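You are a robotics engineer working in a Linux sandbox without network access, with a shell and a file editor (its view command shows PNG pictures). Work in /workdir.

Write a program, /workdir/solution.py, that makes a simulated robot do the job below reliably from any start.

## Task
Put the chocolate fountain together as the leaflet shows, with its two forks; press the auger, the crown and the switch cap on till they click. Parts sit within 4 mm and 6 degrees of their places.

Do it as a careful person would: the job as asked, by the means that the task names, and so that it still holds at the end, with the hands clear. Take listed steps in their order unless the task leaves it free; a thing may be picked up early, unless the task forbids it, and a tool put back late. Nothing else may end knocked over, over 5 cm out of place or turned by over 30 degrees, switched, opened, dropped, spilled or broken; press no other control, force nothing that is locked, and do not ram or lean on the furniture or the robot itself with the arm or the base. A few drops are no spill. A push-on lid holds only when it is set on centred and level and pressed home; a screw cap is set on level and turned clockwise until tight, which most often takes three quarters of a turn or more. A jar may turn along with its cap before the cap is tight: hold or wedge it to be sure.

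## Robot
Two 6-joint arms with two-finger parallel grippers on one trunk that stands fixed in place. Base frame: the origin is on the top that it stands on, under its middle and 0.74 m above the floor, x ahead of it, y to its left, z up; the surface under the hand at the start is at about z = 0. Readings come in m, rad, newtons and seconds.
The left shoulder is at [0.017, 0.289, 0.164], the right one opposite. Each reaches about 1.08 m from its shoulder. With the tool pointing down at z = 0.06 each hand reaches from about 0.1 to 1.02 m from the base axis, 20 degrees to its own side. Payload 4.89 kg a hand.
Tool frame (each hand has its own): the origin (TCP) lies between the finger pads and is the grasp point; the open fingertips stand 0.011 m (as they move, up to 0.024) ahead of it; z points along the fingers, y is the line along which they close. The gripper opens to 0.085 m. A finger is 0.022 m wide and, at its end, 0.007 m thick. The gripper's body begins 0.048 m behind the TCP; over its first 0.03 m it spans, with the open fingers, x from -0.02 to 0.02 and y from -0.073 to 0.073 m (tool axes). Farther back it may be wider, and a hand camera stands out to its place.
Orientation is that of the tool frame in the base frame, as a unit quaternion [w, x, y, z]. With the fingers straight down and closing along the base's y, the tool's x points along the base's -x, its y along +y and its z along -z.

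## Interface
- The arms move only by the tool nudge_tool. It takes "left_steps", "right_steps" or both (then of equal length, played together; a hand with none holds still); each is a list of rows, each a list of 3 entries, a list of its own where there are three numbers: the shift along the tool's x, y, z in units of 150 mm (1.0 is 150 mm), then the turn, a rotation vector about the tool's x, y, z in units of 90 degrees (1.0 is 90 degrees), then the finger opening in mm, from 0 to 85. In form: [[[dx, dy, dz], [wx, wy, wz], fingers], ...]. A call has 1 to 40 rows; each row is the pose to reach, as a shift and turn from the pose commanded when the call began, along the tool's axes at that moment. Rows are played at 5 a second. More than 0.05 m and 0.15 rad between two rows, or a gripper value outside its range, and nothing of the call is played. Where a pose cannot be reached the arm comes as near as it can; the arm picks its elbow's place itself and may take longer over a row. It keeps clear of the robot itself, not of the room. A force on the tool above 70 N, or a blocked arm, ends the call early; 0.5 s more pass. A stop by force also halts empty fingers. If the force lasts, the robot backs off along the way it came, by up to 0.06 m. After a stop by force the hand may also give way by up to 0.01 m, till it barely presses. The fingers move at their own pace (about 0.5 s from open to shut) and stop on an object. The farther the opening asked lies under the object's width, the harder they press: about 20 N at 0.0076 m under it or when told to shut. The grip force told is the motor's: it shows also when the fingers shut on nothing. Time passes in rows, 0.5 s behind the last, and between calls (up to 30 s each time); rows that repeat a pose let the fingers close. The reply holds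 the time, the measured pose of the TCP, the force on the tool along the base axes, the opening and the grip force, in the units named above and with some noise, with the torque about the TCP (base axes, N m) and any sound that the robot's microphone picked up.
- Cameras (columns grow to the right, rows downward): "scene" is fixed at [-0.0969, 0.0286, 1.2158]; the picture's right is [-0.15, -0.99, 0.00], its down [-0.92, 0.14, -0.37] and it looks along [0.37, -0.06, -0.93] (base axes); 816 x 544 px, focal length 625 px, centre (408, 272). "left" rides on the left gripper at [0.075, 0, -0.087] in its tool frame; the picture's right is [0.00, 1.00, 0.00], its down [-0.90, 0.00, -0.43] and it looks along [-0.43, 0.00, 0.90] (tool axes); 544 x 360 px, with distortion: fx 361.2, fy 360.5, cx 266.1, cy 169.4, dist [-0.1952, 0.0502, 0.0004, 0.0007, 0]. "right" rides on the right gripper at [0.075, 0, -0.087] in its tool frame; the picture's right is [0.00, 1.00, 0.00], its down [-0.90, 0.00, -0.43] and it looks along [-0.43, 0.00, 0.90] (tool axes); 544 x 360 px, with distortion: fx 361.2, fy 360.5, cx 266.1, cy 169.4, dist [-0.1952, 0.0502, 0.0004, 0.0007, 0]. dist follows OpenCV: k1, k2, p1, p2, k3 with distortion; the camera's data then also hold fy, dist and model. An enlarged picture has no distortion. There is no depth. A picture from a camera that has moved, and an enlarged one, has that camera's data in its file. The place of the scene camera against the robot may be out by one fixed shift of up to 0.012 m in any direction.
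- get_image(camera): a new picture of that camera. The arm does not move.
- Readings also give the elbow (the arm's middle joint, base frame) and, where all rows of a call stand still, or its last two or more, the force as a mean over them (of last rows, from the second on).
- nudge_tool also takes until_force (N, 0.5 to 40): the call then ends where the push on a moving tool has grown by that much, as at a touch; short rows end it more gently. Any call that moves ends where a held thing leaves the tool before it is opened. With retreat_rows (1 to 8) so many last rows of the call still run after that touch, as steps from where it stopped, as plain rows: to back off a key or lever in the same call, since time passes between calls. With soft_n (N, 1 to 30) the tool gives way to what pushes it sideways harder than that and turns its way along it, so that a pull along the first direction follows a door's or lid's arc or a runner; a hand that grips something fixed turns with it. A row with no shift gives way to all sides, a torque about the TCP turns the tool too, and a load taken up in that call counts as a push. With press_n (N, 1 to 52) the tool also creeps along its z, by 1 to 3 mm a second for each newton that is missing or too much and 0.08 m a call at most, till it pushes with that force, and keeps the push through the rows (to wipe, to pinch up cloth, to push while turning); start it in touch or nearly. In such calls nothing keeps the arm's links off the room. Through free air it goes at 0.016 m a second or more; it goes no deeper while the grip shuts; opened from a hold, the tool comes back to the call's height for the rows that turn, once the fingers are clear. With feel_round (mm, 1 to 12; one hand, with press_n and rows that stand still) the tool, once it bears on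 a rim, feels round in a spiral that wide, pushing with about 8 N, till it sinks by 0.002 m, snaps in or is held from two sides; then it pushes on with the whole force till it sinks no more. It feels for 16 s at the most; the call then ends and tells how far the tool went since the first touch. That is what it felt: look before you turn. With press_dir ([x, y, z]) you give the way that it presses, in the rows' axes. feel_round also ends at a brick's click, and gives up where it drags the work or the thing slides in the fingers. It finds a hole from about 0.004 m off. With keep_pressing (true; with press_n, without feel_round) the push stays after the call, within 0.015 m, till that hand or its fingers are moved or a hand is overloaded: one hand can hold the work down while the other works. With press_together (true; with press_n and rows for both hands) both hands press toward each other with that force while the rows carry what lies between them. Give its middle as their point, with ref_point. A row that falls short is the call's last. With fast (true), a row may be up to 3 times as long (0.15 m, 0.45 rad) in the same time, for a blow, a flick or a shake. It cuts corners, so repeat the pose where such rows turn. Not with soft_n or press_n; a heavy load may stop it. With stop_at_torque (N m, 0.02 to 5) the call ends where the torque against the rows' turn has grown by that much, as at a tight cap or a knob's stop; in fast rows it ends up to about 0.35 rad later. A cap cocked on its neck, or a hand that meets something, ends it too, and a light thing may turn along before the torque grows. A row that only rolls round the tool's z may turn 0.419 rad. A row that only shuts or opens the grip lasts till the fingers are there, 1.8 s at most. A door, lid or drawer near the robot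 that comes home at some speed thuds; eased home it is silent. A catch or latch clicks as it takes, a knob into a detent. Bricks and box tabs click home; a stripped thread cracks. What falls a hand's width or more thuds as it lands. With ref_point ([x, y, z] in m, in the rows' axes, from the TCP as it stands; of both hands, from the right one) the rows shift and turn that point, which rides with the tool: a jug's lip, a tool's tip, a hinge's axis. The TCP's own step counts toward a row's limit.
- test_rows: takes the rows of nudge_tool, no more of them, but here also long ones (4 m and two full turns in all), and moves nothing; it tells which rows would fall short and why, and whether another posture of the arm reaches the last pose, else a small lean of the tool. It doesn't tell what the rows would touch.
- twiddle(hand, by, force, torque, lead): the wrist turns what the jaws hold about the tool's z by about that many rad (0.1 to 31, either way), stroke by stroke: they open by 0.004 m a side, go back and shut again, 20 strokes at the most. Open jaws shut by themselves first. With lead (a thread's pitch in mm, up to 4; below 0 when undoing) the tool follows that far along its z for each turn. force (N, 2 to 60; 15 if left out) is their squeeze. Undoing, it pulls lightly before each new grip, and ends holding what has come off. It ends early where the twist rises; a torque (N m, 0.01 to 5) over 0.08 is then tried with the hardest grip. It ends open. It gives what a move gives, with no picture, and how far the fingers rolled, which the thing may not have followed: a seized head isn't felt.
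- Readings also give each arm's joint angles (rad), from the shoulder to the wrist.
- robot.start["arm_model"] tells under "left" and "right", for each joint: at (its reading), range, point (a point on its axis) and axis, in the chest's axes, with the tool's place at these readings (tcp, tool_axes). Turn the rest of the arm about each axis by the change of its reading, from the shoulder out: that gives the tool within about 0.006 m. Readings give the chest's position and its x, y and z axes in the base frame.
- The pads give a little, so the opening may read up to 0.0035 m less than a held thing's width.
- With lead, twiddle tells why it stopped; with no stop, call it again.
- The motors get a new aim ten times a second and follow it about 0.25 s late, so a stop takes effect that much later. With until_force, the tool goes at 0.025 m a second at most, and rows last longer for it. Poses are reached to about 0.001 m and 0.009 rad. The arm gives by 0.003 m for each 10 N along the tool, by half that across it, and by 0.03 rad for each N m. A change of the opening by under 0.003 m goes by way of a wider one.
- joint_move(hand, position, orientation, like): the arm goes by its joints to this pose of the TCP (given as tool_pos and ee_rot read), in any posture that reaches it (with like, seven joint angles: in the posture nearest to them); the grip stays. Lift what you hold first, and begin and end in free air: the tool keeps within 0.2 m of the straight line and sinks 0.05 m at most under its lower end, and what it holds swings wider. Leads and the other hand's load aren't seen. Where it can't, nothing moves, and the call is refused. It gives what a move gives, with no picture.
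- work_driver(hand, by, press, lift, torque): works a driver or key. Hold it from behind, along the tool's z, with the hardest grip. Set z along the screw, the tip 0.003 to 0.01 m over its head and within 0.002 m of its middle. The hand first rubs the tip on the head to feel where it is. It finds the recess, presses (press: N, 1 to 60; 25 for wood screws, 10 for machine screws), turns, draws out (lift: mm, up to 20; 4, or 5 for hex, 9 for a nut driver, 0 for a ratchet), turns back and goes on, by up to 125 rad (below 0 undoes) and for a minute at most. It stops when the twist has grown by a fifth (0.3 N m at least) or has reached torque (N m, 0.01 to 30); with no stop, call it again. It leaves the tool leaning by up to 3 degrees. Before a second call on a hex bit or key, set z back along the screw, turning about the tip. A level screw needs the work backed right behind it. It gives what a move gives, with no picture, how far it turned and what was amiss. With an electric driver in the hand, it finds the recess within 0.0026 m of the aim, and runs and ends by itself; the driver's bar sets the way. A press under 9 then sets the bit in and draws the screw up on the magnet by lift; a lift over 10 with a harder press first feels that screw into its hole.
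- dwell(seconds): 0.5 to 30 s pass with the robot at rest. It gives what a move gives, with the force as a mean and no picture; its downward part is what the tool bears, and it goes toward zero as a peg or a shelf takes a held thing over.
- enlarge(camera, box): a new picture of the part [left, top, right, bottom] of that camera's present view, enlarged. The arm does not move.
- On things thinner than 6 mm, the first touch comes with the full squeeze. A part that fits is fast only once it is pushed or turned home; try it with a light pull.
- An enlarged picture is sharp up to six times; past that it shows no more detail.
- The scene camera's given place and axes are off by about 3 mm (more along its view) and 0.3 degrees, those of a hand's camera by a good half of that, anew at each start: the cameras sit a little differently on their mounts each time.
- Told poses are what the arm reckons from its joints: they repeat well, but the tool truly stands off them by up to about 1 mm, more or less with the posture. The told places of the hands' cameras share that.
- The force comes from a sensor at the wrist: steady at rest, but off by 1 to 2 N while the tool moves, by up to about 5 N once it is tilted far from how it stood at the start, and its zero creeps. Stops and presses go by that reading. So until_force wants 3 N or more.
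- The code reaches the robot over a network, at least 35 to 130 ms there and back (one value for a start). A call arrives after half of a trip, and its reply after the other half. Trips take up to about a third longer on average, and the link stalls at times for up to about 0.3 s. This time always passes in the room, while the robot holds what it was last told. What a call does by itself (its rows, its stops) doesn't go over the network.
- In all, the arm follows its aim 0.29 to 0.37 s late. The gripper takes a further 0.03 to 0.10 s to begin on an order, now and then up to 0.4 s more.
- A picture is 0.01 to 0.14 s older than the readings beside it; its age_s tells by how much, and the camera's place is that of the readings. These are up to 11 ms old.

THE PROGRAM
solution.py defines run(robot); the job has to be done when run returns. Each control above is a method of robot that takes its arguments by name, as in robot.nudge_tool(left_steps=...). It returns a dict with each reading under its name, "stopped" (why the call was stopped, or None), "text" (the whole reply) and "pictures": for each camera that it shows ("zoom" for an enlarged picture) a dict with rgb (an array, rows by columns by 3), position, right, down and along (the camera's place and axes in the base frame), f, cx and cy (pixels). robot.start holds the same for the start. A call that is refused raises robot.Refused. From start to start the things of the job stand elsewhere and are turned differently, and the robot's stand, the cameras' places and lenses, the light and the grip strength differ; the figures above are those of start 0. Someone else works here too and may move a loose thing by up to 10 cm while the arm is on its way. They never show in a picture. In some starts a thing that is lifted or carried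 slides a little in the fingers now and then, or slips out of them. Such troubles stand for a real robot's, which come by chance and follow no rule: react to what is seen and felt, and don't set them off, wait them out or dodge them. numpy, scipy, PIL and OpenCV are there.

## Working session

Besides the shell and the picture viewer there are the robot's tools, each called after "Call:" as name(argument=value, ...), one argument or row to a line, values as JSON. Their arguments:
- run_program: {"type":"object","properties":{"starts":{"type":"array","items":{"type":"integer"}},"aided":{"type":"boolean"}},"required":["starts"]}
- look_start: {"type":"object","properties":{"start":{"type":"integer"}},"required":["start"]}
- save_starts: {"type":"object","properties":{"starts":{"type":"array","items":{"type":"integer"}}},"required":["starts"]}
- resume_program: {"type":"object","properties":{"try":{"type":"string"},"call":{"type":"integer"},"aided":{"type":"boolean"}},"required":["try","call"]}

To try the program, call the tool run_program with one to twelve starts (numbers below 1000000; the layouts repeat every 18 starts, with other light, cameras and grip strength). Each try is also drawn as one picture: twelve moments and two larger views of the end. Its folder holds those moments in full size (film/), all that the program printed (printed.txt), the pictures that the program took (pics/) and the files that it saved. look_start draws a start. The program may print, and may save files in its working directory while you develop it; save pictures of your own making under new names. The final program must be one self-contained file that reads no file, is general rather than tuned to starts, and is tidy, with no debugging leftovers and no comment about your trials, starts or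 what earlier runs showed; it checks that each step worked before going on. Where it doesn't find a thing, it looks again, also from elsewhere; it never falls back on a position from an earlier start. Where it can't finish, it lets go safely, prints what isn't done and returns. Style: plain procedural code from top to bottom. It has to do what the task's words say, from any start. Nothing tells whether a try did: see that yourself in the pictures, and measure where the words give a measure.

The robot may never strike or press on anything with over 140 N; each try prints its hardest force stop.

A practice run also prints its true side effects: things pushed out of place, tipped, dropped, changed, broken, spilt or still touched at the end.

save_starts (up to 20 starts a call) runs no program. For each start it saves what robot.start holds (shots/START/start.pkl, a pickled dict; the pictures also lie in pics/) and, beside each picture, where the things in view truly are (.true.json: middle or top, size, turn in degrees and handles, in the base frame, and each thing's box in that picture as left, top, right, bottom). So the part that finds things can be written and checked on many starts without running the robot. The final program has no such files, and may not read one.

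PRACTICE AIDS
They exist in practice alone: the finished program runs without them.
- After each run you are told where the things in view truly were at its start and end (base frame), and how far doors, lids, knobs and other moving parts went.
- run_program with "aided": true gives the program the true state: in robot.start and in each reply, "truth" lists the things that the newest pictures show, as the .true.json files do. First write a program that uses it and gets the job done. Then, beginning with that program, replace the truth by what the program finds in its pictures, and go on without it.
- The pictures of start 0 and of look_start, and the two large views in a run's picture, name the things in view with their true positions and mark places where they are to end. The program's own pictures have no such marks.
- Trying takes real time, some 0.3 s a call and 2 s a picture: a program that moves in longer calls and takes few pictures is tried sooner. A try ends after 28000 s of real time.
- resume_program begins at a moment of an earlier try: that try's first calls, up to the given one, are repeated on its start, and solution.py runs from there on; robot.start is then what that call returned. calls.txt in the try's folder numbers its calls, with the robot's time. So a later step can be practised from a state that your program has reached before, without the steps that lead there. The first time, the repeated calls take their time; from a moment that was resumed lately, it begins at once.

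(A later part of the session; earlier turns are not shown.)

```bash
cd /workdir; cat tmp/src_v1/80_work.py; cat dev/hook.py; cat dev/off.py; cat dev/ed.py dev/show.py dev/mk.sh
```

```text
# ---------------------------------------------------------------------------
# Taking and placing
# ---------------------------------------------------------------------------

# The leaflet's steps: what each part goes onto, where on the base, its foot's height over the board once it is
# seated, and the height of what it has to pass over.
STEPS = {"cap": ("switch", SWITCH_AT, 0.014, 0.024),
         "basin": ("motor", NOWHERE, 0.058, 0.081),
         "auger": ("motor", NOWHERE, 0.070, 0.092),
         "tower": ("basin", NOWHERE, 0.062, 0.195),
         "large tier": ("tower", NOWHERE, 0.091, 0.195),
         "middle tier": ("tower", NOWHERE, 0.120, 0.195),
         "small tier": ("tower", NOWHERE, 0.149, 0.195),
         "crown": ("tower", NOWHERE, 0.184, 0.195),
         "green fork": ("sleeve", SLEEVE_AT["green fork"], 0.013, 0.063),
         "yellow fork": ("sleeve", SLEEVE_AT["yellow fork"], 0.013, 0.063)}
CLICKING = ("cap", "auger", "crown")
HOVER = 0.014


def seat_of(name):
    onto, at, foot, _ = STEPS[name]
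    place = WORLD[onto][0] if onto in WORLD else compose(WORLD["base"], (at, EYE))[0]
    return place * [1, 1, 0] + (BOARD_TOP + foot) * UP, EYE


def hover_rise(name):
    return STEPS[name][3] + HOVER - STEPS[name][2]


def held_pose(hand):
    return compose(tool_now(hand), HELD[hand][1])


def tool_for(hand, goal):
    """The tool's pose that brings the held part to a goal by the least turn."""
    axes = held_pose(hand)[1]
    spin = goal[1] @ frame_along(axes[:, 2] @ goal[1]).T @ goal[1].T
    return compose((goal[0], spin @ axes), invert(HELD[hand][1]))


def downward(hand):
    return (-UP @ tool_now(hand)[1]).tolist()


def holding(hand):
    return NOW[hand + "_opening"] > ASKED[hand] + 0.002 and NOW[hand + "_grasp_force"] > 4


def rise_clear(robot, hand):
    """Goes straight up till the hand and its load are clear of things."""
    here = tool_now(hand)
    rises = np.arange(0.03, 0.2, 0.01)
    joints = solve_joints(hand, (here[0] + rises[:, None] * UP, np.broadcast_to(here[1], (len(rises), 3, 3))))
    solved = np.isfinite(joints).all(1)
    if solved.any():
        gaps = np.minimum(free_gap(hand, joints[solved]), TRAVEL_GAP)
        slide(robot, hand, lifted(here, rises[solved][np.argmax(gaps - 0.01 * rises[solved])]), 0.008)


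def take(robot, name, plan, views):
    """Comes down on a part and grips it, provided that it still is where it was seen."""
    _, hand, width, tool, _ = plan
    in_part = compose(invert(WORLD[name]), tool)
    over = lifted(tool, max(extent(name, WORLD[name])[:, 2].max() + 0.045 - tool[0][2], 0.05))
    joints = solve_joints(hand, over)[0]
    if not np.isfinite(joints).all() or not travel(robot, hand, joints, then=line(over, tool, 0.02)):
        return False
    last_look = close_up(robot, hand, extent(name, WORLD[name]), 0.012)
    pose, _ = fit(name, WORLD[name], views + [last_look], slack(1 * MM))
    pose = pose[0] * [1, 1, 0] + WORLD[name][0] * UP, pose[1]
    if fit(name, pose, [last_look], slack(0.5 * MM))[1] < 0.25:
        return False
    WORLD[name], tool = pose, compose(pose, in_part)
    ASKED[hand] = width + SPARE
    slide(robot, hand, lifted(tool, over[0][2] - tool[0][2]))
    if slide(robot, hand, tool, 0.005, until_force=6):
        rise_clear(robot, hand)
        return False
    set_fingers(robot, hand, width - 0.012)
    if not holding(hand) or abs(NOW[hand + "_opening"] - width + 0.001) > 0.004:
        set_fingers(robot, hand, width + SPARE)
        rise_clear(robot, hand)
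        return False
    place, axes = compose(invert(tool_now(hand)), WORLD.pop(name))
    grip_axis = unit(axes[:, 2] * [1, 0, 1])
    HELD[hand] = name, (place * [1, 0, 1], frame_along(grip_axis))
    rise_clear(robot, hand)
    return True


def check_grip(hand, view):
    """Measures how the part sits in the fingers."""
    name, tool = HELD[hand][0], tool_now(hand)
    pose = held_pose(hand)
    pivot = pose[0] + pose[1][:, 2] * ((tool[0] + 0.014 * tool[1][:, 2] - pose[0]) @ pose[1][:, 2])
    near = slack([1 * MM, 0.6 * MM, 1 * MM], [0.2, 0.5], 0, tool[1])
    wide = slack([3 * MM, 0.3 * MM, 4 * MM], [0.3, 7], 0, tool[1])
    fits = [fit(name, start, [view], near, pivot) for start in
            (pose, climb(name, pose, [view], wide, [2 * MM, 1 * MM, 0.5 * MM], pivot)[0])]
    pose, quality = fits[1] if fits[1][1] > fits[0][1] + 0.1 else fits[0]
    if quality > 0.25:
        HELD[hand] = name, compose(invert(tool), pose)
    return quality > 0.25


def carry(robot, hand, goal, rise):
    """Brings the held part upright over a goal."""
    name, grip = HELD[hand]
    puts = round_about(goal, invert(grip))
    merits = ease([hand], puts, NOW[hand + "_opening"] + 0.001, WORLD, rise)[hand]
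    joints = solve_joints(hand, lifted(puts, rise))
    merits -= 0.3 * np.nan_to_num(effort(hand, joints))
    for best in np.argsort(-merits)[:5]:
        put = picked(puts, best)
        if np.isfinite(merits[best]) and holding(hand) and travel(robot, hand, joints[best],
                                                                  then=line(lifted(put, rise), put, 0.02)):
            return True
    return False


def line_up(robot, hand):
    """Measures the held part and what it goes onto in one picture; gives the seat."""
    name = HELD[hand][0]
    onto, at, _, _ = STEPS[name]
    seat = seat_of(name)
    target = WORLD.get(onto) or compose(WORLD["base"], (at, EYE))
    view = close_up(robot, hand, np.r_[extent(name, held_pose(hand)), extent(name, seat)], 0.006)
    check_grip(hand, view)
    found, quality = fit(onto, target, [view], slack([0.8 * MM, 0.8 * MM, 0.3 * MM]))
    return seat[0] + (found[0] - target[0]) * [1, 1, 0] * (quality > 0.3), EYE


def insert(robot, hand, seat):
    """Lowers the held part onto its seat, feeling for the way where it catches."""
    name = HELD[hand][0]
    goal = tool_for(hand, seat)
    settle(robot, hand, lifted(goal, tool_now(hand)[0][2] - goal[0][2] - 0.005))
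    slide(robot, hand, lifted(goal, -0.003), 0.002, until_force=4)
    for _ in range(3):
        left = held_pose(hand)[0][2] - seat[0][2]
        if "click" in NOW["text"] or (left < 0.002 and name not in CLICKING) or not holding(hand):
            break
        NOW.update(robot.nudge_tool(**{hand + "_steps": [[[0, 0, 0], [0, 0, 0], ASKED[hand] / MM]] * 8},
                                    press_n=25 if name in CLICKING else 10, feel_round=3, press_dir=downward(hand)))
    return held_pose(hand)[0][2] - seat[0][2] < 0.003


def let_go(robot, hand):
    name = HELD[hand][0]
    WORLD[name] = held_pose(hand)
    del HELD[hand]
    set_fingers(robot, hand, NOW[hand + "_opening"] + 0.002 + SPARE)
    rise_clear(robot, hand)


def seated(robot, hand, name):
    """Whether a picture shows the part on its seat."""
    seat = seat_of(name)
    view = close_up(robot, hand, extent(name, seat), 0.01)
    pose, quality = fit(name, seat, [view], slack([0.8 * MM, 0.8 * MM, 0.8 * MM], 1))
    WORLD[name] = pose[0] * [1, 1, 0] + seat[0][2] * UP, EYE
    return quality > 0.3


def put_on(robot, name):
    for _ in range(5):
        options = plans(name, list(SIDE), [seat_of(name)], hover_rise(name))
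        hand = options[0][1] if options else "left" if WORLD[name][0][1] > 0 else "right"
        park(robot, OTHER[hand])
        ASKED[hand] = WIDE_OPEN
        views = examine(robot, hand, name)
        if not views:
            look_round(robot, hand, name)
            continue
        if "fork" in name:
            WORLD[name.replace("fork", "holder")] = WORLD[name][0], EYE
        options = plans(name, [hand], [seat_of(name)], hover_rise(name))
        if not options or not take(robot, name, options[0], views):
            continue
        check_grip(hand, close_up(robot, hand, extent(name, held_pose(hand)), 0.008))
        if not carry(robot, hand, seat_of(name), hover_rise(name)):
            return False
        done = insert(robot, hand, line_up(robot, hand))
        let_go(robot, hand)
        return seated(robot, hand, name) and done
    return False


def run(robot):
    NOW.update(robot.start)
    for hand in SIDE:
        ARM_FOOT[hand] = np.array(robot.start["arm_model"][hand]["point"][0]) + robot.start["chest position"] * UP
        LENS[hand] = {key: robot.start["pictures"][hand][key] for key in ("f", "fy", "cx", "cy", "dist")}
        ASKED[hand] = WIDE_OPEN
    WORLD.update({"table": (NOWHERE, EYE), "mast": (NOWHERE, EYE), "back wall": (0.69 * EYE[0], EYE),
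                  "side wall": (0.54 * EYE[1], EYE)})
    views = survey(robot)
    for hand in SIDE:
        learn_wood(hand, views)
    find_room(views)
    find_parts(list(SURE), views)
    for hand in SIDE:
        calibrate(robot, hand)
        park(robot, hand)
    for name in STEPS:
        if not put_on(robot, name):
            print("not done:", name)
            break
    for hand in SIDE:
        park(robot, hand)


# ===== development tracing (not part of the final program) =====
import time as _time, pickle as _pickle, re as _re, traceback as _tb
np.set_printoptions(precision=1, suppress=True, linewidth=220)
_N = [0]; _D = [0]; _CALLS = [0]
_F = open('log.txt', 'w')
def _log(*a): print('%4d %4.0f' % (_CALLS[0], NOW.get('time_s', 0)) + ' ' * _D[0], *a, flush=True, file=_F)
def _p(pose): return '%s t%.1f' % ((np.array(pose[0]) * 1000).round(1), degrees_between(pose[1][:, 2], UP))
def _slim(v): return {k: v[k] for k in v if k not in ('cache', 'log', 'blocked')} | {'blocked': v['blocked'].astype(np.float16)}
def _state():
    return dict(WORLD=dict(WORLD), HELD=dict(HELD), NOW={k: v for k, v in NOW.items() if k != 'pictures'}, ASKED=dict(ASKED), BIAS={k: v.copy() for k, v in BIAS.items()},
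                MOUNT={k: v.copy() for k, v in MOUNT.items()}, WOOD=dict(WOOD), ARM_FOOT=dict(ARM_FOOT), LENS=dict(LENS))
_VIEWS = []
def _dump(tag, **data):
    _N[0] += 1
    with open('d%03d_%s.pkl' % (_N[0], tag.replace(' ', '_')), 'wb') as f: _pickle.dump(dict(state=data.pop('state', None) or _state(), **data), f)
    return _N[0]
def _wrap(fname, show, dump=False):
    inner = globals()[fname]
    def outer(*a, **k):
        n0 = len(_VIEWS); t = _time.process_time(); before = _state() if dump else None
        _D[0] += 1
        try: r = inner(*a, **k)
        finally: _D[0] -= 1
        try:
            text = show(r, *a, **k)
            if text is not None:
                tag = ''
                if dump:
                    names = [x for x in a if isinstance(x, str)]
                    tag = '#%d' % _dump(fname + '_' + '_'.join(names), before=before, views=[_slim(v) for v in (_VIEWS[n0:] or [x for x in a if isinstance(x, dict) and 'rgb' in x])], args=names)
                dt = _time.process_time() - t
                _log(fname, tag, text, '(%.0fs)' % dt if dt > 3 else '')
        except Exception: _tb.print_exc()
        return r
    globals()[fname] = outer
_view_from = view_from
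def view_from(hand, picture):
    v = _view_from(hand, picture); _VIEWS.append(_slim(v)); return v
_Q = []
_fit = fit
def fit(name, pose, *a, **k):
    r = _fit(name, pose, *a, **k); _Q.append('%s q%.2f d%s' % (name, r[1], ((r[0][0] - pose[0]) * 1000).round(1))); return r
def _qs(n):
    return ' | '.join(_Q[-n:])
def _grip(hand):
    p, A = HELD[hand][1]; return 'grip %s ty%.1f tx%.1f' % ((p * 1000).round(1), np.degrees(np.arctan2(A[0, 2], -A[2, 2])), np.degrees(np.arcsin(A[1, 2])))
_R = []
_refine = refine
def refine(*a):
    r = _refine(*a); _R.append('r%.2f q%.2f t%.0f' % (r[1], r[2], degrees_between(r[0][1][:, 2], UP))); return r
def _rs():
    s = ', '.join(_R); _R.clear(); return s
_wrap('survey', lambda r, *a, **k: '', True)
_wrap('find_parts', lambda r, names, *a: '; '.join('%s %s %.2f' % (n, (middle(n, WORLD[n]) * 1000).round(), LEADS[n][0][0]) for n in names if n in WORLD))
_wrap('calibrate', lambda r, robot, hand: '%s mount %s bias %s base %s %s' % (hand, MOUNT[hand] * 1000, BIAS[hand] * 1000, _p(WORLD['base']), _qs(1)), True)
_wrap('examine', lambda r, robot, hand, name: '%s %s %s mid %s: %s' % (hand, name, bool(r), _p((middle(name, WORLD[name]), WORLD[name][1])), _rs()), True)
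_wrap('look_round', lambda r, robot, hand, name: '%s %s %s' % (name, r, _p(WORLD[name])), True)
_wrap('plans', lambda r, name, hands, *a: '%s %s' % (name, 'none' if not r else '%s %.1f' % (r[0][1], r[0][0])) if not r or len(hands) == 1 else None)
_wrap('take', lambda r, robot, name, plan, *a: '%s %s open %.1f/%.1f F%.0f %s %s' % (name, r, NOW[plan[1] + '_opening'] * 1000, plan[2] * 1000, NOW[plan[1] + '_grasp_force'], _qs(2), _grip(plan[1]) if plan[1] in HELD else ''), True)
_wrap('check_grip', lambda r, hand, view: '%s %s %s' % (r, _grip(hand), _qs(2)), True)
_wrap('carry', lambda r, *a: None if r else 'FAILED', True)
_wrap('travel', lambda r, robot, hand, *a, **k: None if r else 'FAILED %s %s' % (hand, NOW['stopped']))
_wrap('line_up', lambda r, robot, hand: 'seat %s part %s %s' % (_p(r), _p(held_pose(hand)), _qs(1)), True)
_wrap('insert', lambda r, robot, hand, seat: '%s off %s' % (r, ((held_pose(hand)[0] - seat[0]) * 1000).round(1) if hand in HELD else None))
_wrap('seated', lambda r, robot, hand, name: '%s %s %s' % (name, r, _qs(1)), True)
_wrap('put_on', lambda r, robot, name: '===== %s %s' % (name, r))
_KEYS = _re.compile(r'^(time_s|left|right|chest)')
class _Robot:
    def __init__(self, robot): self._r = robot; self.start = robot.start; self.Refused = robot.Refused
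    def __getattr__(self, name):
        def call(**k):
            try: r = getattr(self._r, name)(**k)
            except self._r.Refused as e:
                _log('REFUSED', name, e); raise
            _CALLS[0] += 1
            if name == 'test_rows' and 'fall short' in r['text']: _log('test_rows', r['text'][:200].replace('\n', ' '))
            if name in ('nudge_tool', 'dwell'):
                extra = ' / '.join(l for l in r['text'].split('\n') if l.strip() and not _KEYS.match(l))
                opts = {a: b for a, b in k.items() if 'steps' not in a and a != 'press_dir'}
                if extra or r['stopped'] or 'press_n' in k:
                    h = 'left' if 'left_steps' in k else 'right'
                    _log('>', opts, (np.array(r[h + '_tool_pos']) * 1000).round(1), 'F', np.array(r[h + '_force']), 'o%.1f' % (r[h + '_opening'] * 1000), extra[:330])
            return r
        return call
_run = run
def run(robot):
    _run(_Robot(robot))
    _log('cpu %.0f s' % _time.process_time())
import glob,json,pickle,time,sys,os
for f in sorted(glob.glob('/workdir/src/*.py')): exec(compile(open(f).read(),f,'exec'))
sys.path.insert(0,'/workdir/dev')
from mont import mont
np.set_printoptions(precision=4,suppress=True,linewidth=170)
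ARM_FOOT.update(left=np.array([0.06,0.42,0.164]),right=np.array([0.06,-0.42,0.164]))
ASKED.update(left=0.085,right=0.085)
def reset():
    WORLD.clear(); HELD.clear(); WORLD.update(table=(NOWHERE,EYE),mast=(NOWHERE,EYE))
    for h in SIDE: MOUNT[h]=np.zeros(6); BIAS[h]=np.zeros(3)
def set_arm(h,q):
    p,A=tool_poses(h,q); NOW[h+'_tool_pos']=p[0]; NOW[h+'_ee_rot']=np.roll(Rotation.from_matrix(A[0]).as_quat(),1); NOW[h+'_joint angles']=np.insert(q,2,0); NOW[h+'_opening']=0.085
def file_view(f,hand=None):
    hand=hand or ('left' if 'left' in f else 'right')
    c={k:(np.array(v) if isinstance(v,list) else v) for k,v in json.load(open(f[:-4]+'.json')).items()}
    c['rgb']=cv2.imread(f)[...,::-1].copy()
    A=np.array([c['right'],c['down'],c['along']]).T@CAMERA_AXES
    set_arm(hand,solve_joints(hand,(c['position']-A@CAMERA_AT,A))[0]); set_arm(OTHER[hand],np.array([0,-.55,1.75,1.2,1.57,0]))
    return view_from(hand,c)
def draw(view,things,mask=False):
    im=(255*(view['rgb'][...,::-1]/255.)**0.75).astype(np.uint8).copy()
    if mask: im[view['blocked']<1,0]=160
    for n,p in things:
        if n not in PIECES and n not in STRAIGHT or n=='mast': continue
        P=outline(n,p,camera(view)[0])[0]; u,v,d=project(view,P); k=in_sight(view,u,v,d)
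        for a,b in zip(u[k],v[k]): cv2.circle(im,(int(a*16),int(b*16)),9,(0,255,0),-1,cv2.LINE_AA,4)
    return im
NAMES={'fountain basin':'basin','fountain tower':'tower','fountain crown':'crown','switch cap':'cap','fountain base':'base','walnut board':'board','fountain leaflet':'leaflet'}
def truth(s):
    T={}
    for c in ['scene','left','right']:
        for t in json.load(open(f'/workdir/shots/{s%18}/pics/000_{c}.true.json'))['things']:
            T[NAMES.get(t['name'],t['name'])+(str(t['centre']) if 'fork' in t['name'] else '')]=t
    fk=sorted([k for k in T if 'fork' in k],key=lambda k:T[k]['centre'][0])
    if len(fk)==2: T['green fork'],T['yellow fork']=T.pop(fk[0]),T.pop(fk[1])
    return T
def load(path,which='state'):
    if not os.path.exists(path): path=glob.glob(path+'*')[0]
    d=pickle.load(open(path,'rb'))
    for k,v in d[which].items():
        globals()[k].clear(); globals()[k].update(v)
    for v in d['views']:
        v['blocked']=v['blocked'].astype(np.float32); v['cache']={}; v['log']=np.log(cv2.GaussianBlur(v['rgb'].astype(np.float32),(0,0),0.7)+10)
    return d
def dump(run,n,which='state'): return load(glob.glob(f'/workdir/runs/{run}/d{n:03d}_*')[0],which)
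def all_things(): return {**WORLD,**{n:compose(tool_now(h),g) for h,(n,g) in HELD.items()}}
def draw(view,things,mask=False,scale=1):
    im=(255*(view['rgb'][...,::-1]/255.)**0.7).astype(np.uint8).copy()
    if mask: im[view['blocked']<1,0]=160
    if scale!=1: im=cv2.resize(im,None,fx=scale,fy=scale,interpolation=cv2.INTER_CUBIC)
    things=dict(things)
    for n,p in things.items():
        if n not in PIECES and n not in STRAIGHT or n=='mast': continue
        eye=camera(view)[0]; P=outline(n,p,eye)[0]; u,v,d=project(view,P); k=in_sight(view,u,v,d)
        if k.any() and 'dist' not in view: k[k]=unobstructed(P[k],eye,{a:b for a,b in things.items() if a!=n and a in PIECES})
        for a,b in zip(u[k],v[k]): cv2.circle(im,(int(((a+.5)*scale-.5)*16),int(((b+.5)*scale-.5)*16)),12,(0,255,0),-1,cv2.LINE_AA,4)
    return im
_W={}
def dump(run,n,which='state'):
    d=load(glob.glob(f'/workdir/runs/{run}/d{n:03d}_*')[0],which)
    if not WOOD or len(WOOD['left'])!=3:
        if run not in _W:
            v=load(glob.glob(f'/workdir/runs/{run}/d001_*')[0])['views']
            for h in SIDE: learn_wood(h,v)
            _W[run]=dict(WOOD); d=load(glob.glob(f'/workdir/runs/{run}/d{n:03d}_*')[0],which)
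        WOOD.update(_W[run])
    return d
def sub(f,a,b):
    s=open(f).read(); assert a in s,(f,a); open(f,'w').write(s.replace(a,b))
def redef(f,name,new):
    import re
    s=open(f).read()
    m=re.search(r'^(@lru_cache\(None\)\n)?def '+name+r'\(.*?(?=^(def |@lru|# ----|[A-Z_]+ = )|\Z)',s,re.S|re.M); assert m,(f,name)
    open(f,'w').write(s[:m.start()]+(new.strip('\n')+'\n\n\n' if new else '')+s[m.end():])
exec(open('/workdir/dev/off.py').read())
# show.py cols scale run:n[:k] ...
ims=[]
for a in sys.argv[3:]:
    run,n,*k=a.split(':'); d=dump(run,int(n))
    V=d['views'] if not k else [d['views'][int(j)] for j in k[0].split(',')]
    for v in V:
        im=draw(v,all_things(),scale=float(sys.argv[2])); cv2.putText(im,a,(3,14),0,0.5,(0,255,255),1); ims.append(im)
mont('tmp/a.png',ims,int(sys.argv[1]))
#!/bin/bash
cd /workdir; cat src/*.py dev/hook.py "$@" > solution.py; python3 -m py_compile solution.py && rm -rf __pycache__
```

View /workdir/start0/pics/000_scene.png

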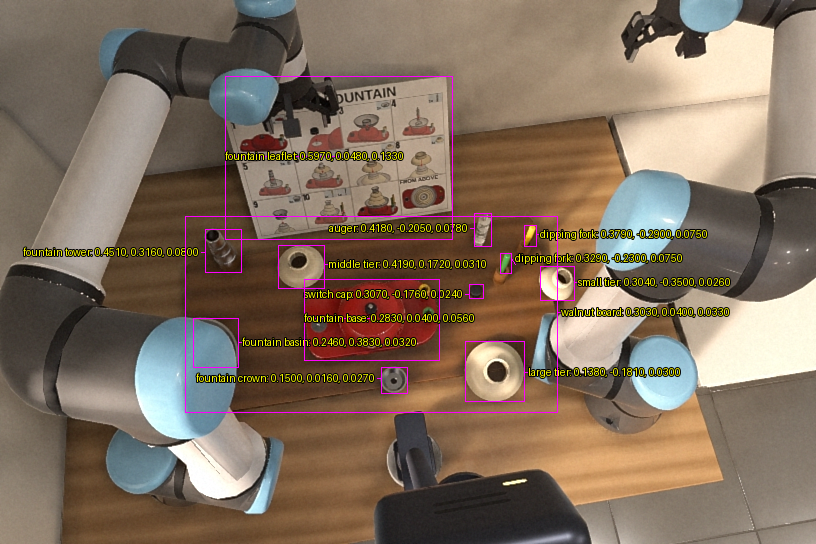

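```bash
cd /workdir; ls runs; cut -c1-260 runs/010_start3/printed.txt | head -120
```

```text
002_start2
003_start2
004_start1
005_start1
006_start0
006_start10
006_start4
006_start5
006_start6
006_start9
007_start1
008_start1
008_start3
009_start1
009_start3
010_start3
010_start7
011_start20
011_start26
011_start27
011_start28
011_start29
011_start30
011_start31
011_start32
011_start33
011_start34
011_start35
011_start41
  30    29 survey #1  
  30    29 find_parts  basin [342. 388.  32.] 0.70; large tier [ 260. -254.   31.] 0.75; middle tier [452. 210.  31.] 0.75; small tier [ 516. -335.   24.] 0.60; green fork [ 381. -231.   75.] 0.36; yellow fork [ 431. -292.   75.] 0.46; auger [ 468. -207.   78.
  47    76 calibrate #2 left mount [-1.6 -1.3 -3.9 -3.6  1.8  0.6] bias [ 0.   0.  -0.7] base [333.1  39.4  15. ] t0.0 base q0.56 d[-0.   0.3  0.7] 
  64   105 calibrate #3 right mount [0.2 1.4 0.6 5.  1.8 0.6] bias [-0.1 -0.2 -1.1] base [333.1  39.4  15. ] t0.0 base q0.61 d[0.1 0.2 1.1] 
  74   124   examine #4 right cap True mid [236.2 234.3  23.5] t0.0: r0.50 q0.67 t4, r0.49 q0.66 t4, r0.44 q0.54 t175, r0.42 q0.47 t47 
  74   124   plans  cap right 1.6 
  81   137   take #5 cap True open 25.6/26.0 F28 cap q0.57 d[ 0.1  0.2 -0.3] | cap q0.66 d[ 0.2  0.7 -0.8] grip [ 0.  -0.  29.6] ty0.2 tx-0.0 
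  82   137   check_grip #6 True grip [-1.6 -0.5 31.6] ty0.3 tx0.0 cap q0.85 d[ 1.3  1.1 -1.9] | cap q0.76 d[ 0.  -0.2  0.2] 
  85   140     check_grip #7 True grip [-2.  -0.7 32.4] ty0.3 tx0.0 cap q0.85 d[ 0.4  0.2 -0.9] | cap q0.82 d[-0.3 -0.7  1.2] 
  85   140   line_up #8 seat [333.6 145.9  29. ] t0.0 part [333.6 143.9  53. ] t0.3 switch q0.61 d[0.3 1.5 0.1] 
  89   143     > {'until_force': 4} [332.3 145.6  62.9] F [0.2 0.4 0.7] o25.6 stopped in row 12 (right hand): the force on the tool changed by as much as was asked; the commanded pose now lies on the row's line, as far along as the tool got
  90   146     > {'press_n': 25, 'feel_round': 3} [331.5 147.5  59.9] F [1.3 0.  1.8] o25.6 the right tool went since the first touch: [-0.0008, 0.0015, -0.0027] / heard: snap / stopped in row 8 (right hand): it sank and bears again, or is held from two sides;
  91   152     > {'press_n': 25, 'feel_round': 3} [333.2 144.4  58.8] F [ 4.5 -0.5  8.3] o25.6 the right tool went since the first touch: [0.0015, -0.0028, -0.001]
  92   170     > {'press_n': 25, 'feel_round': 3} [334.4 147.7  58. ] F [-4.7 -1.1  6.6] o25.6 the right tool went since the first touch: [0.0011, 0.0032, -0.0009]
  92   187   insert  True off [ 2.1  2.3 -4.5] 
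  95   191   seated #9 cap True cap q0.36 d[-0.2 -0.4  0.3] 
  95   191 put_on  ===== cap True 
 101   200   examine #10 right basin True mid [341.8 387.   32. ] t0.0: r0.75 q0.63 t0 
 101   200   plans  basin right 3.0 
 108   213   take #11 basin True open 52.8/50.0 F27 basin q0.58 d[ 0.1  0.2 -0. ] | basin q0.64 d[ 0.1  0.4 -0.2] grip [-0.1  0.  30.3] ty-0.3 tx-0.0 
 109   213   check_grip #12 True grip [-0.7 -0.3 30.5] ty-0.4 tx-0.0 basin q0.62 d[ 0.6  0.4 -0.2] | basin q0.58 d[ 0.1 -0.2  0.2] 
 112   217     check_grip #13 True grip [-0.7 -0.6 31.1] ty-0.4 tx-0.1 basin q0.62 d[ 0.1 -0.2 -0.6] | basin q0.61 d[ 0.1 -0.1  0.4] 
 112   217   line_up #14 seat [332.8  39.5  73. ] t0.0 part [334.7  39.2 109.9] t0.1 motor q0.33 d[-0.3  0.1 -0. ] 
 116   221     > {'until_force': 4} [331.3  40.  104.4] F [-0.2 -0.3 -2. ] o52.8 stopped in row 19 (right hand): the force on the tool changed by as much as was asked; the commanded pose now lies on the row's line, as far along as the tool got
 116   226   insert  True off [-0.4  0.4 -0.8] 
 119   229   seated #15 basin True basin q0.64 d[-0.8  0.5 -0.6] 
 119   229 put_on  ===== basin True 
 125   237   examine #16 right auger True mid [ 468.5 -205.7   77.5] t0.0: r0.49 q0.49 t0, r0.49 q0.50 t0, r0.10 q0.14 t92, r0.08 q0.15 t91 
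 125   237   plans  auger right 3.2 
 132   251   take #17 auger True open 8.0/8.0 F27 auger q0.50 d[-0.2  0.1  1. ] | auger q0.53 d[0.3 0.1 0.2] grip [  1.2  -0.  132.1] ty-0.4 tx-0.0 
 133   251   check_grip #18 True grip [  1.5  -0.1 130.9] ty-0.8 tx-0.1 auger q0.68 d[-0.3 -0.1  1.3] | auger q0.66 d[-0.1 -0.   0.2] 
 136   255     check_grip #19 True grip [  2.2  -0.4 130.9] ty-1.0 tx-0.2 auger q0.65 d[-0.3 -0.7 -0.1] | auger q0.62 d[-0.3 -0.1 -0. ] 
 136   255   line_up #20 seat [333.2  40.7  85. ] t0.0 part [333.1  39.  120.9] t0.6 motor q0.66 d[0.1 1.3 0. ] 
 140   258     > {'until_force': 4} [332.6  41.5 218.1] F [-0.1  0.  -3. ] o8.0 heard: snap / stopped in row 18 (right hand): the force on the tool changed by as much as was asked; the commanded pose now lies on the row's line, as far along as the tool got
 141   262     > {'press_n': 25, 'feel_round': 3} [334.9  43.6 217.6] F [-4.4  3.5  6.8] o8.0 the right tool went since the first touch: [0.0023, 0.0022, -0.0006]
 142   280     > {'press_n': 25, 'feel_round': 3} [334.   44.3 217.7] F [-0.1 -0.8  0.3] o8.0 the right tool went since the first touch: [-0.001, 0.0004, 0.0] / stopped in row 8 (right hand): it sank and bears again, or is held from two sides; the commanded po
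 143   292     > {'press_n': 25, 'feel_round': 3} [333.2  42.9 217.5] F [ 0.2 -3.6  1.7] o8.0 the right tool went since the first touch: [-0.0008, -0.0013, -0.0001] / stopped in row 8 (right hand): it sank and bears again, or is held from two sides; the comman
 143   303   insert  True off [ 1.  -1.6  0.6] 
 146   307   seated #21 auger True auger q0.58 d[ 0.5 -0.2 -0.2] 
 146   307 put_on  ===== auger True 
 154   322   examine #22 left tower True mid [479.1 377.1  80. ] t0.0: r0.38 q0.59 t0, r0.38 q0.59 t0, r0.38 q0.59 t0, r0.19 q0.24 t179 
 154   322   plans  tower left 2.1 
 161   337   take #23 tower True open 34.9/34.0 F28 tower q0.58 d[-0.   0.  -0.7] | tower q0.61 d[-0.2  0.1 -0.2] grip [ 0.4  0.  98.9] ty0.0 tx-0.0 
 162   337   check_grip #24 True grip [ 1.1 -0.6 98.5] ty-0.0 tx0.1 tower q0.43 d[-0.6 -0.7  0.4] | tower q0.40 d[ 0.3 -0.3  0.1] 
 165   343     check_grip #25 True grip [ -0.3  -0.6 100. ] ty0.3 tx-0.4 tower q0.50 d[ 0.1 -0.6  0.4] | tower q0.64 d[-0.4 -0.2  0.2] 
 165   343   line_up #26 seat [334.5  39.6  77. ] t0.0 part [333.   38.6 220.8] t0.8 basin q0.43 d[ 2.1 -0.4  0.4] 
 170   355     > {'until_force': 4} [335.8  40.3 176.8] F [0.1 0.2 1.2] o34.9 stopped in row 32 (left hand): the force on the tool changed by as much as was asked; the commanded pose now lies on the row's line, as far along as the tool got
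 170   362   insert  True off [ 0.1 -0.5 -0.9] 
 173   366   seated #27 tower True tower q0.62 d[ 2.1 -0.2  0.6] 
 173   366 put_on  ===== tower True (8s)
 181   377   examine #28 right large tier True mid [ 259.3 -252.8   31. ] t0.0: r0.76 q0.88 t0, r0.76 q0.88 t0, r0.76 q0.88 t0, r0.76 q0.88 t0 
 181   377   plans  large tier right 1.0 
 188   389   take #29 large tier True open 48.0/48.2 F28 large tier q0.79 d[-0.1 -0.1 -0.6] | large tier q0.88 d[-0.2 -0.2 -0.4] grip [-24.4   0.   37.3] ty40.0 tx-0.0 
 189   389   check_grip #30 True grip [-24.5  -0.6  38.1] ty39.8 tx0.0 large tier q0.84 d[ 0.1 -0.7 -0.7] | large tier q0.84 d[ 0.1 -0.1  0.5] 
 192   396     check_grip #31 True grip [-25.2  -0.   37.3] ty39.9 tx-0.0 large tier q0.76 d[ 1.1 -0.2  0.1] | large tier q0.75 d[0.1 0.  0.3] 
 192   396   line_up #32 seat [334.5  39.6 106. ] t0.0 part [336.1  39.6 224.9] t0.3 tower q0.44 d[ 0.  -0.   0.1] 
 197   408     > {'until_force': 4} [337.9  37.2 152.4] F [-0.7  1.  -0.7] o48.0 stopped in row 18 (right hand): the force on the tool changed by as much as was asked; the commanded pose now lies on the row's line, as far along as the tool got
 197   412   insert  True off [-0.5  0.5  0.6] 
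 200   417   seated #33 large tier True large tier q0.76 d[-0.8  0.3  0.5] 
 200   417 put_on  ===== large tier True (3s)
 208   429   examine #34 left middle tier True mid [451.2 209.3  31. ] t0.0: r0.76 q0.81 t0, r0.76 q0.81 t0, r0.76 q0.81 t0, r0.76 q0.81 t0 
 208   429   plans  middle tier left 0.9 
 215   441   take #35 middle tier True open 43.2/43.4 F28 middle tier q0.72 d[-0.2 -0.  -0.8] | middle tier q0.85 d[-0.3 -0.1 -0.2] grip [-16.5   0.   41.7] ty30.1 tx-0.0 
 216   441   check_grip #36 True grip [-16.8  -1.2  42.6] ty30.2 tx-0.1 middle tier q0.74 d[-0.5 -1.1 -0.9] | middle tier q0.64 d[-0.2 -0.6  0.1] 
 219   446     check_grip #37 True grip [-17.2  -0.8  42.1] ty30.3 tx-0.2 middle tier q0.65 d[ 0.7 -0.1  0.3] | middle tier q0.67 d[0.1 0.2 0.1] 
 219   446   line_up #38 seat [334.2  39.3 135. ] t0.0 part [335.2  38.  224.2] t0.2 tower q0.45 d[-0.3 -0.3  0.2] 
 224   458     > {'until_force': 4} [339.9  35.8 182.2] F [ 0.7 -0.5 -0.8] o43.2 stopped in row 5 (left hand): the force on the tool changed by as much as was asked; the commanded pose now lies on the row's line, as far along as the tool got
 224   460   insert  True off [ 0.4 -0.1  1.5] 
 227   464   seated #39 middle tier True middle tier q0.49 d[ 0.2 -0.4  1.2] 
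 227   464 put_on  ===== middle tier True (4s)
 235   476   examine #40 right small tier True mid [ 514.7 -333.1   24.6] t13.8: r0.72 q0.75 t14, r0.72 q0.75 t14, r0.72 q0.75 t14, r0.72 q0.75 t14 
 235   476   plans  small tier right 0.9 
 242   491   take #41 small tier True open 38.7/38.4 F28 small tier q0.67 d[-0.1  0.  -0. ] | small tier q0.79 d[-0.3  0.1  0.3] grip [-18.3   0.   40.7] ty29.8 tx-0.0 
 243   491   check_grip #42 True grip [-18.1   0.   41.1] ty29.6 tx-0.1 small tier q0.70 d[-0.3  0.3 -0.1] | small tier q0.70 d[ 0.1 -0.   0.4] 
 246   497     check_grip #43 True grip [-18.3  -0.3  41.1] ty29.6 tx-0.1 small tier q0.52 d[ 0.2 -0.3 -0.1] | small tier q0.56 d[-0.1  0.  -0.3] 
 246   497   line_up #44 seat [334.6  39.6 164. ] t0.0 part [336.4  40.  225.2] t0.3 tower q0.43 d[ 0.1 -0.1  0.2] 
 250   500     > {'until_force': 4} [338.5  40.5 210.9] F [0.1 0.3 0.5] o38.7 stopped in row 31 (right hand): the force on the tool changed by as much as was asked; the commanded pose now lies on the row's line, as far along as the tool got
 250   507   insert  True off [-0.2  0.3  1. ] 
 253   511   seated #45 small tier True small tier q0.43 d[-0.4 -0.1  0.1] 
 253   511 put_on  ===== small tier True (4s)
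 261   523   examine #46 left crown True mid [483.2 -59.6  26.5] t0.0: r0.68 q0.69 t1, r0.68 q0.69 t1, r0.36 q0.27 t143, r0.37 q0.26 t141 
 261   523   plans  crown left 1.4 
 268   535   take #47 crown True open 50.6/50.0 F28 crown q0.63 d[ 0.  -0.1 -0.2] | crown q0.72 d[ 0.2 -0.4 -0.9] grip [-0.3  0.  37.7] ty-0.1 tx-0.0 
 269   535   check_grip #48 True grip [-0.5 -0.9 39.2] ty-0.2 tx0.0 crown q0.69 d[-0.5 -0.8 -1.4] | crown q0.70 d[-0.2 -0.1  0.3] 
 272   540     check_grip #49 True grip [-0.2 -0.8 39.6] ty-0.3 tx-0.0 crown q0.66 d[-0.1  0.2 -0.4] | crown q0.43 d[-0.5  0.4  0.7] 
 272   540   line_up #50 seat [334.1  39.9 199. ] t0.0 part [333.2  39.1 223.6] t0.2 tower q0.53 d[-0.4  0.2 -0. ] 
 276   543     > {'until_force': 4} [334.4  40.5 237.7] F [1.2 0.2 3.2] o50.6 heard: snap
 277   546     > {'press_n': 25, 'feel_round': 3} [335.1  38.9 236.7] F [1.3 2.4 8. ] o50.6 the left tool went since the first touch: [0.001, -0.0018, -0.0011]
 278   564     > {'press_n': 25, 'feel_round': 3} [336.7  38.  234.7] F [-0.5  0.9  8.2] o49.9 the left tool went since the first touch: [0.0019, -0.001, -0.0019]
 279   580     > {'press_n': 25, 'feel_round': 3} [338.5  38.5 232.9] F [-2.6 -1.2  7.9] o49.6 the left tool went since the first touch: [0.0015, 0.0007, -0.0016]
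 279   597   insert  True off [ 4.2 -2.4 -6.3] 
 282   601   seated #51 crown True crown q0.51 d[ 1.4 -1.9 -0.4] 
 282   601 put_on  ===== crown True 
 288   610   examine #52 left green fork True mid [ 379.4 -230.6   75. ] t1.1: r0.39 q0.46 t1, r0.39 q0.46 t1, r0.34 q0.46 t7 
 288   610   plans  green fork left 3.4 
 297   627   take #53 green fork True open 12.2/12.0 F28 green fork q0.53 d[ 0.1 -0.3 -0.8] | green fork q0.57 d[-0.  -0.2 -0.4] grip [ -0.5   0.  119.9] ty0.3 tx-0.0 
 298   627   check_grip #54 True grip [ -0.9  -0.5 119.4] ty0.3 tx0.1 green fork q0.52 d[-0.1 -0.6  0.4] | green fork q0.54 d[-0.3  0.1  0.1] 
 301   630     check_grip #55 True grip [ -2.2  -0.9 119.8] ty0.6 tx0.2 green fork q0.49 d[ 0.5 -1.3 -0.4] | green fork q0.41 d[-0.  -0.2  0.3] 
 301   630   line_up #56 seat [308.6 -68.   28. ] t0.0 part [310.6 -69.1  91.3] t0.5 sleeve q0.31 d[-0.4  0.1 -0. ] 
 305   633     > {'until_force': 4} [308.7 -66.7 199.3] F [0.5 0.2 1.4] o12.2 stopped in row 6 (left hand): the force on the tool changed by as much as was asked; the commanded pose now lies on the row's line, as far along as the tool got
 306   635     > {'press_n': 10, 'feel_round': 3} [309.1 -69.5 197.9] F [3.  0.7 6.7] o12.2 the left tool went since the first touch: [0.0002, -0.0026, -0.0015]
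 307   652     > {'press_n': 10, 'feel_round': 3} [311.8 -70.7 196.5] F [-0.2  0.4  8.9] o12.2 the left tool went since the first touch: [0.0027, -0.0011, -0.0014]
 308   669     > {'press_n': 10, 'feel_round': 3} [310.7 -68.8 195.6] F [ 0.8 -1.   8.7] o12.2 the left tool went since the first touch: [-0.0011, 0.0017, -0.001]
 308   686   insert  False off [ 2.8 -2.6 47.2] 
 309   686   > {} [310.6 -68.7 195.6] F [0.2 0.1 0. ] o25.6 heard: thud
 311   690   seated #57 green fork False green fork q0.27 d[-0.6 -1.  -0.1] 
 311   690 put_on  ===== green fork False 
not done: green fork
 313   694 cpu 55 s
```

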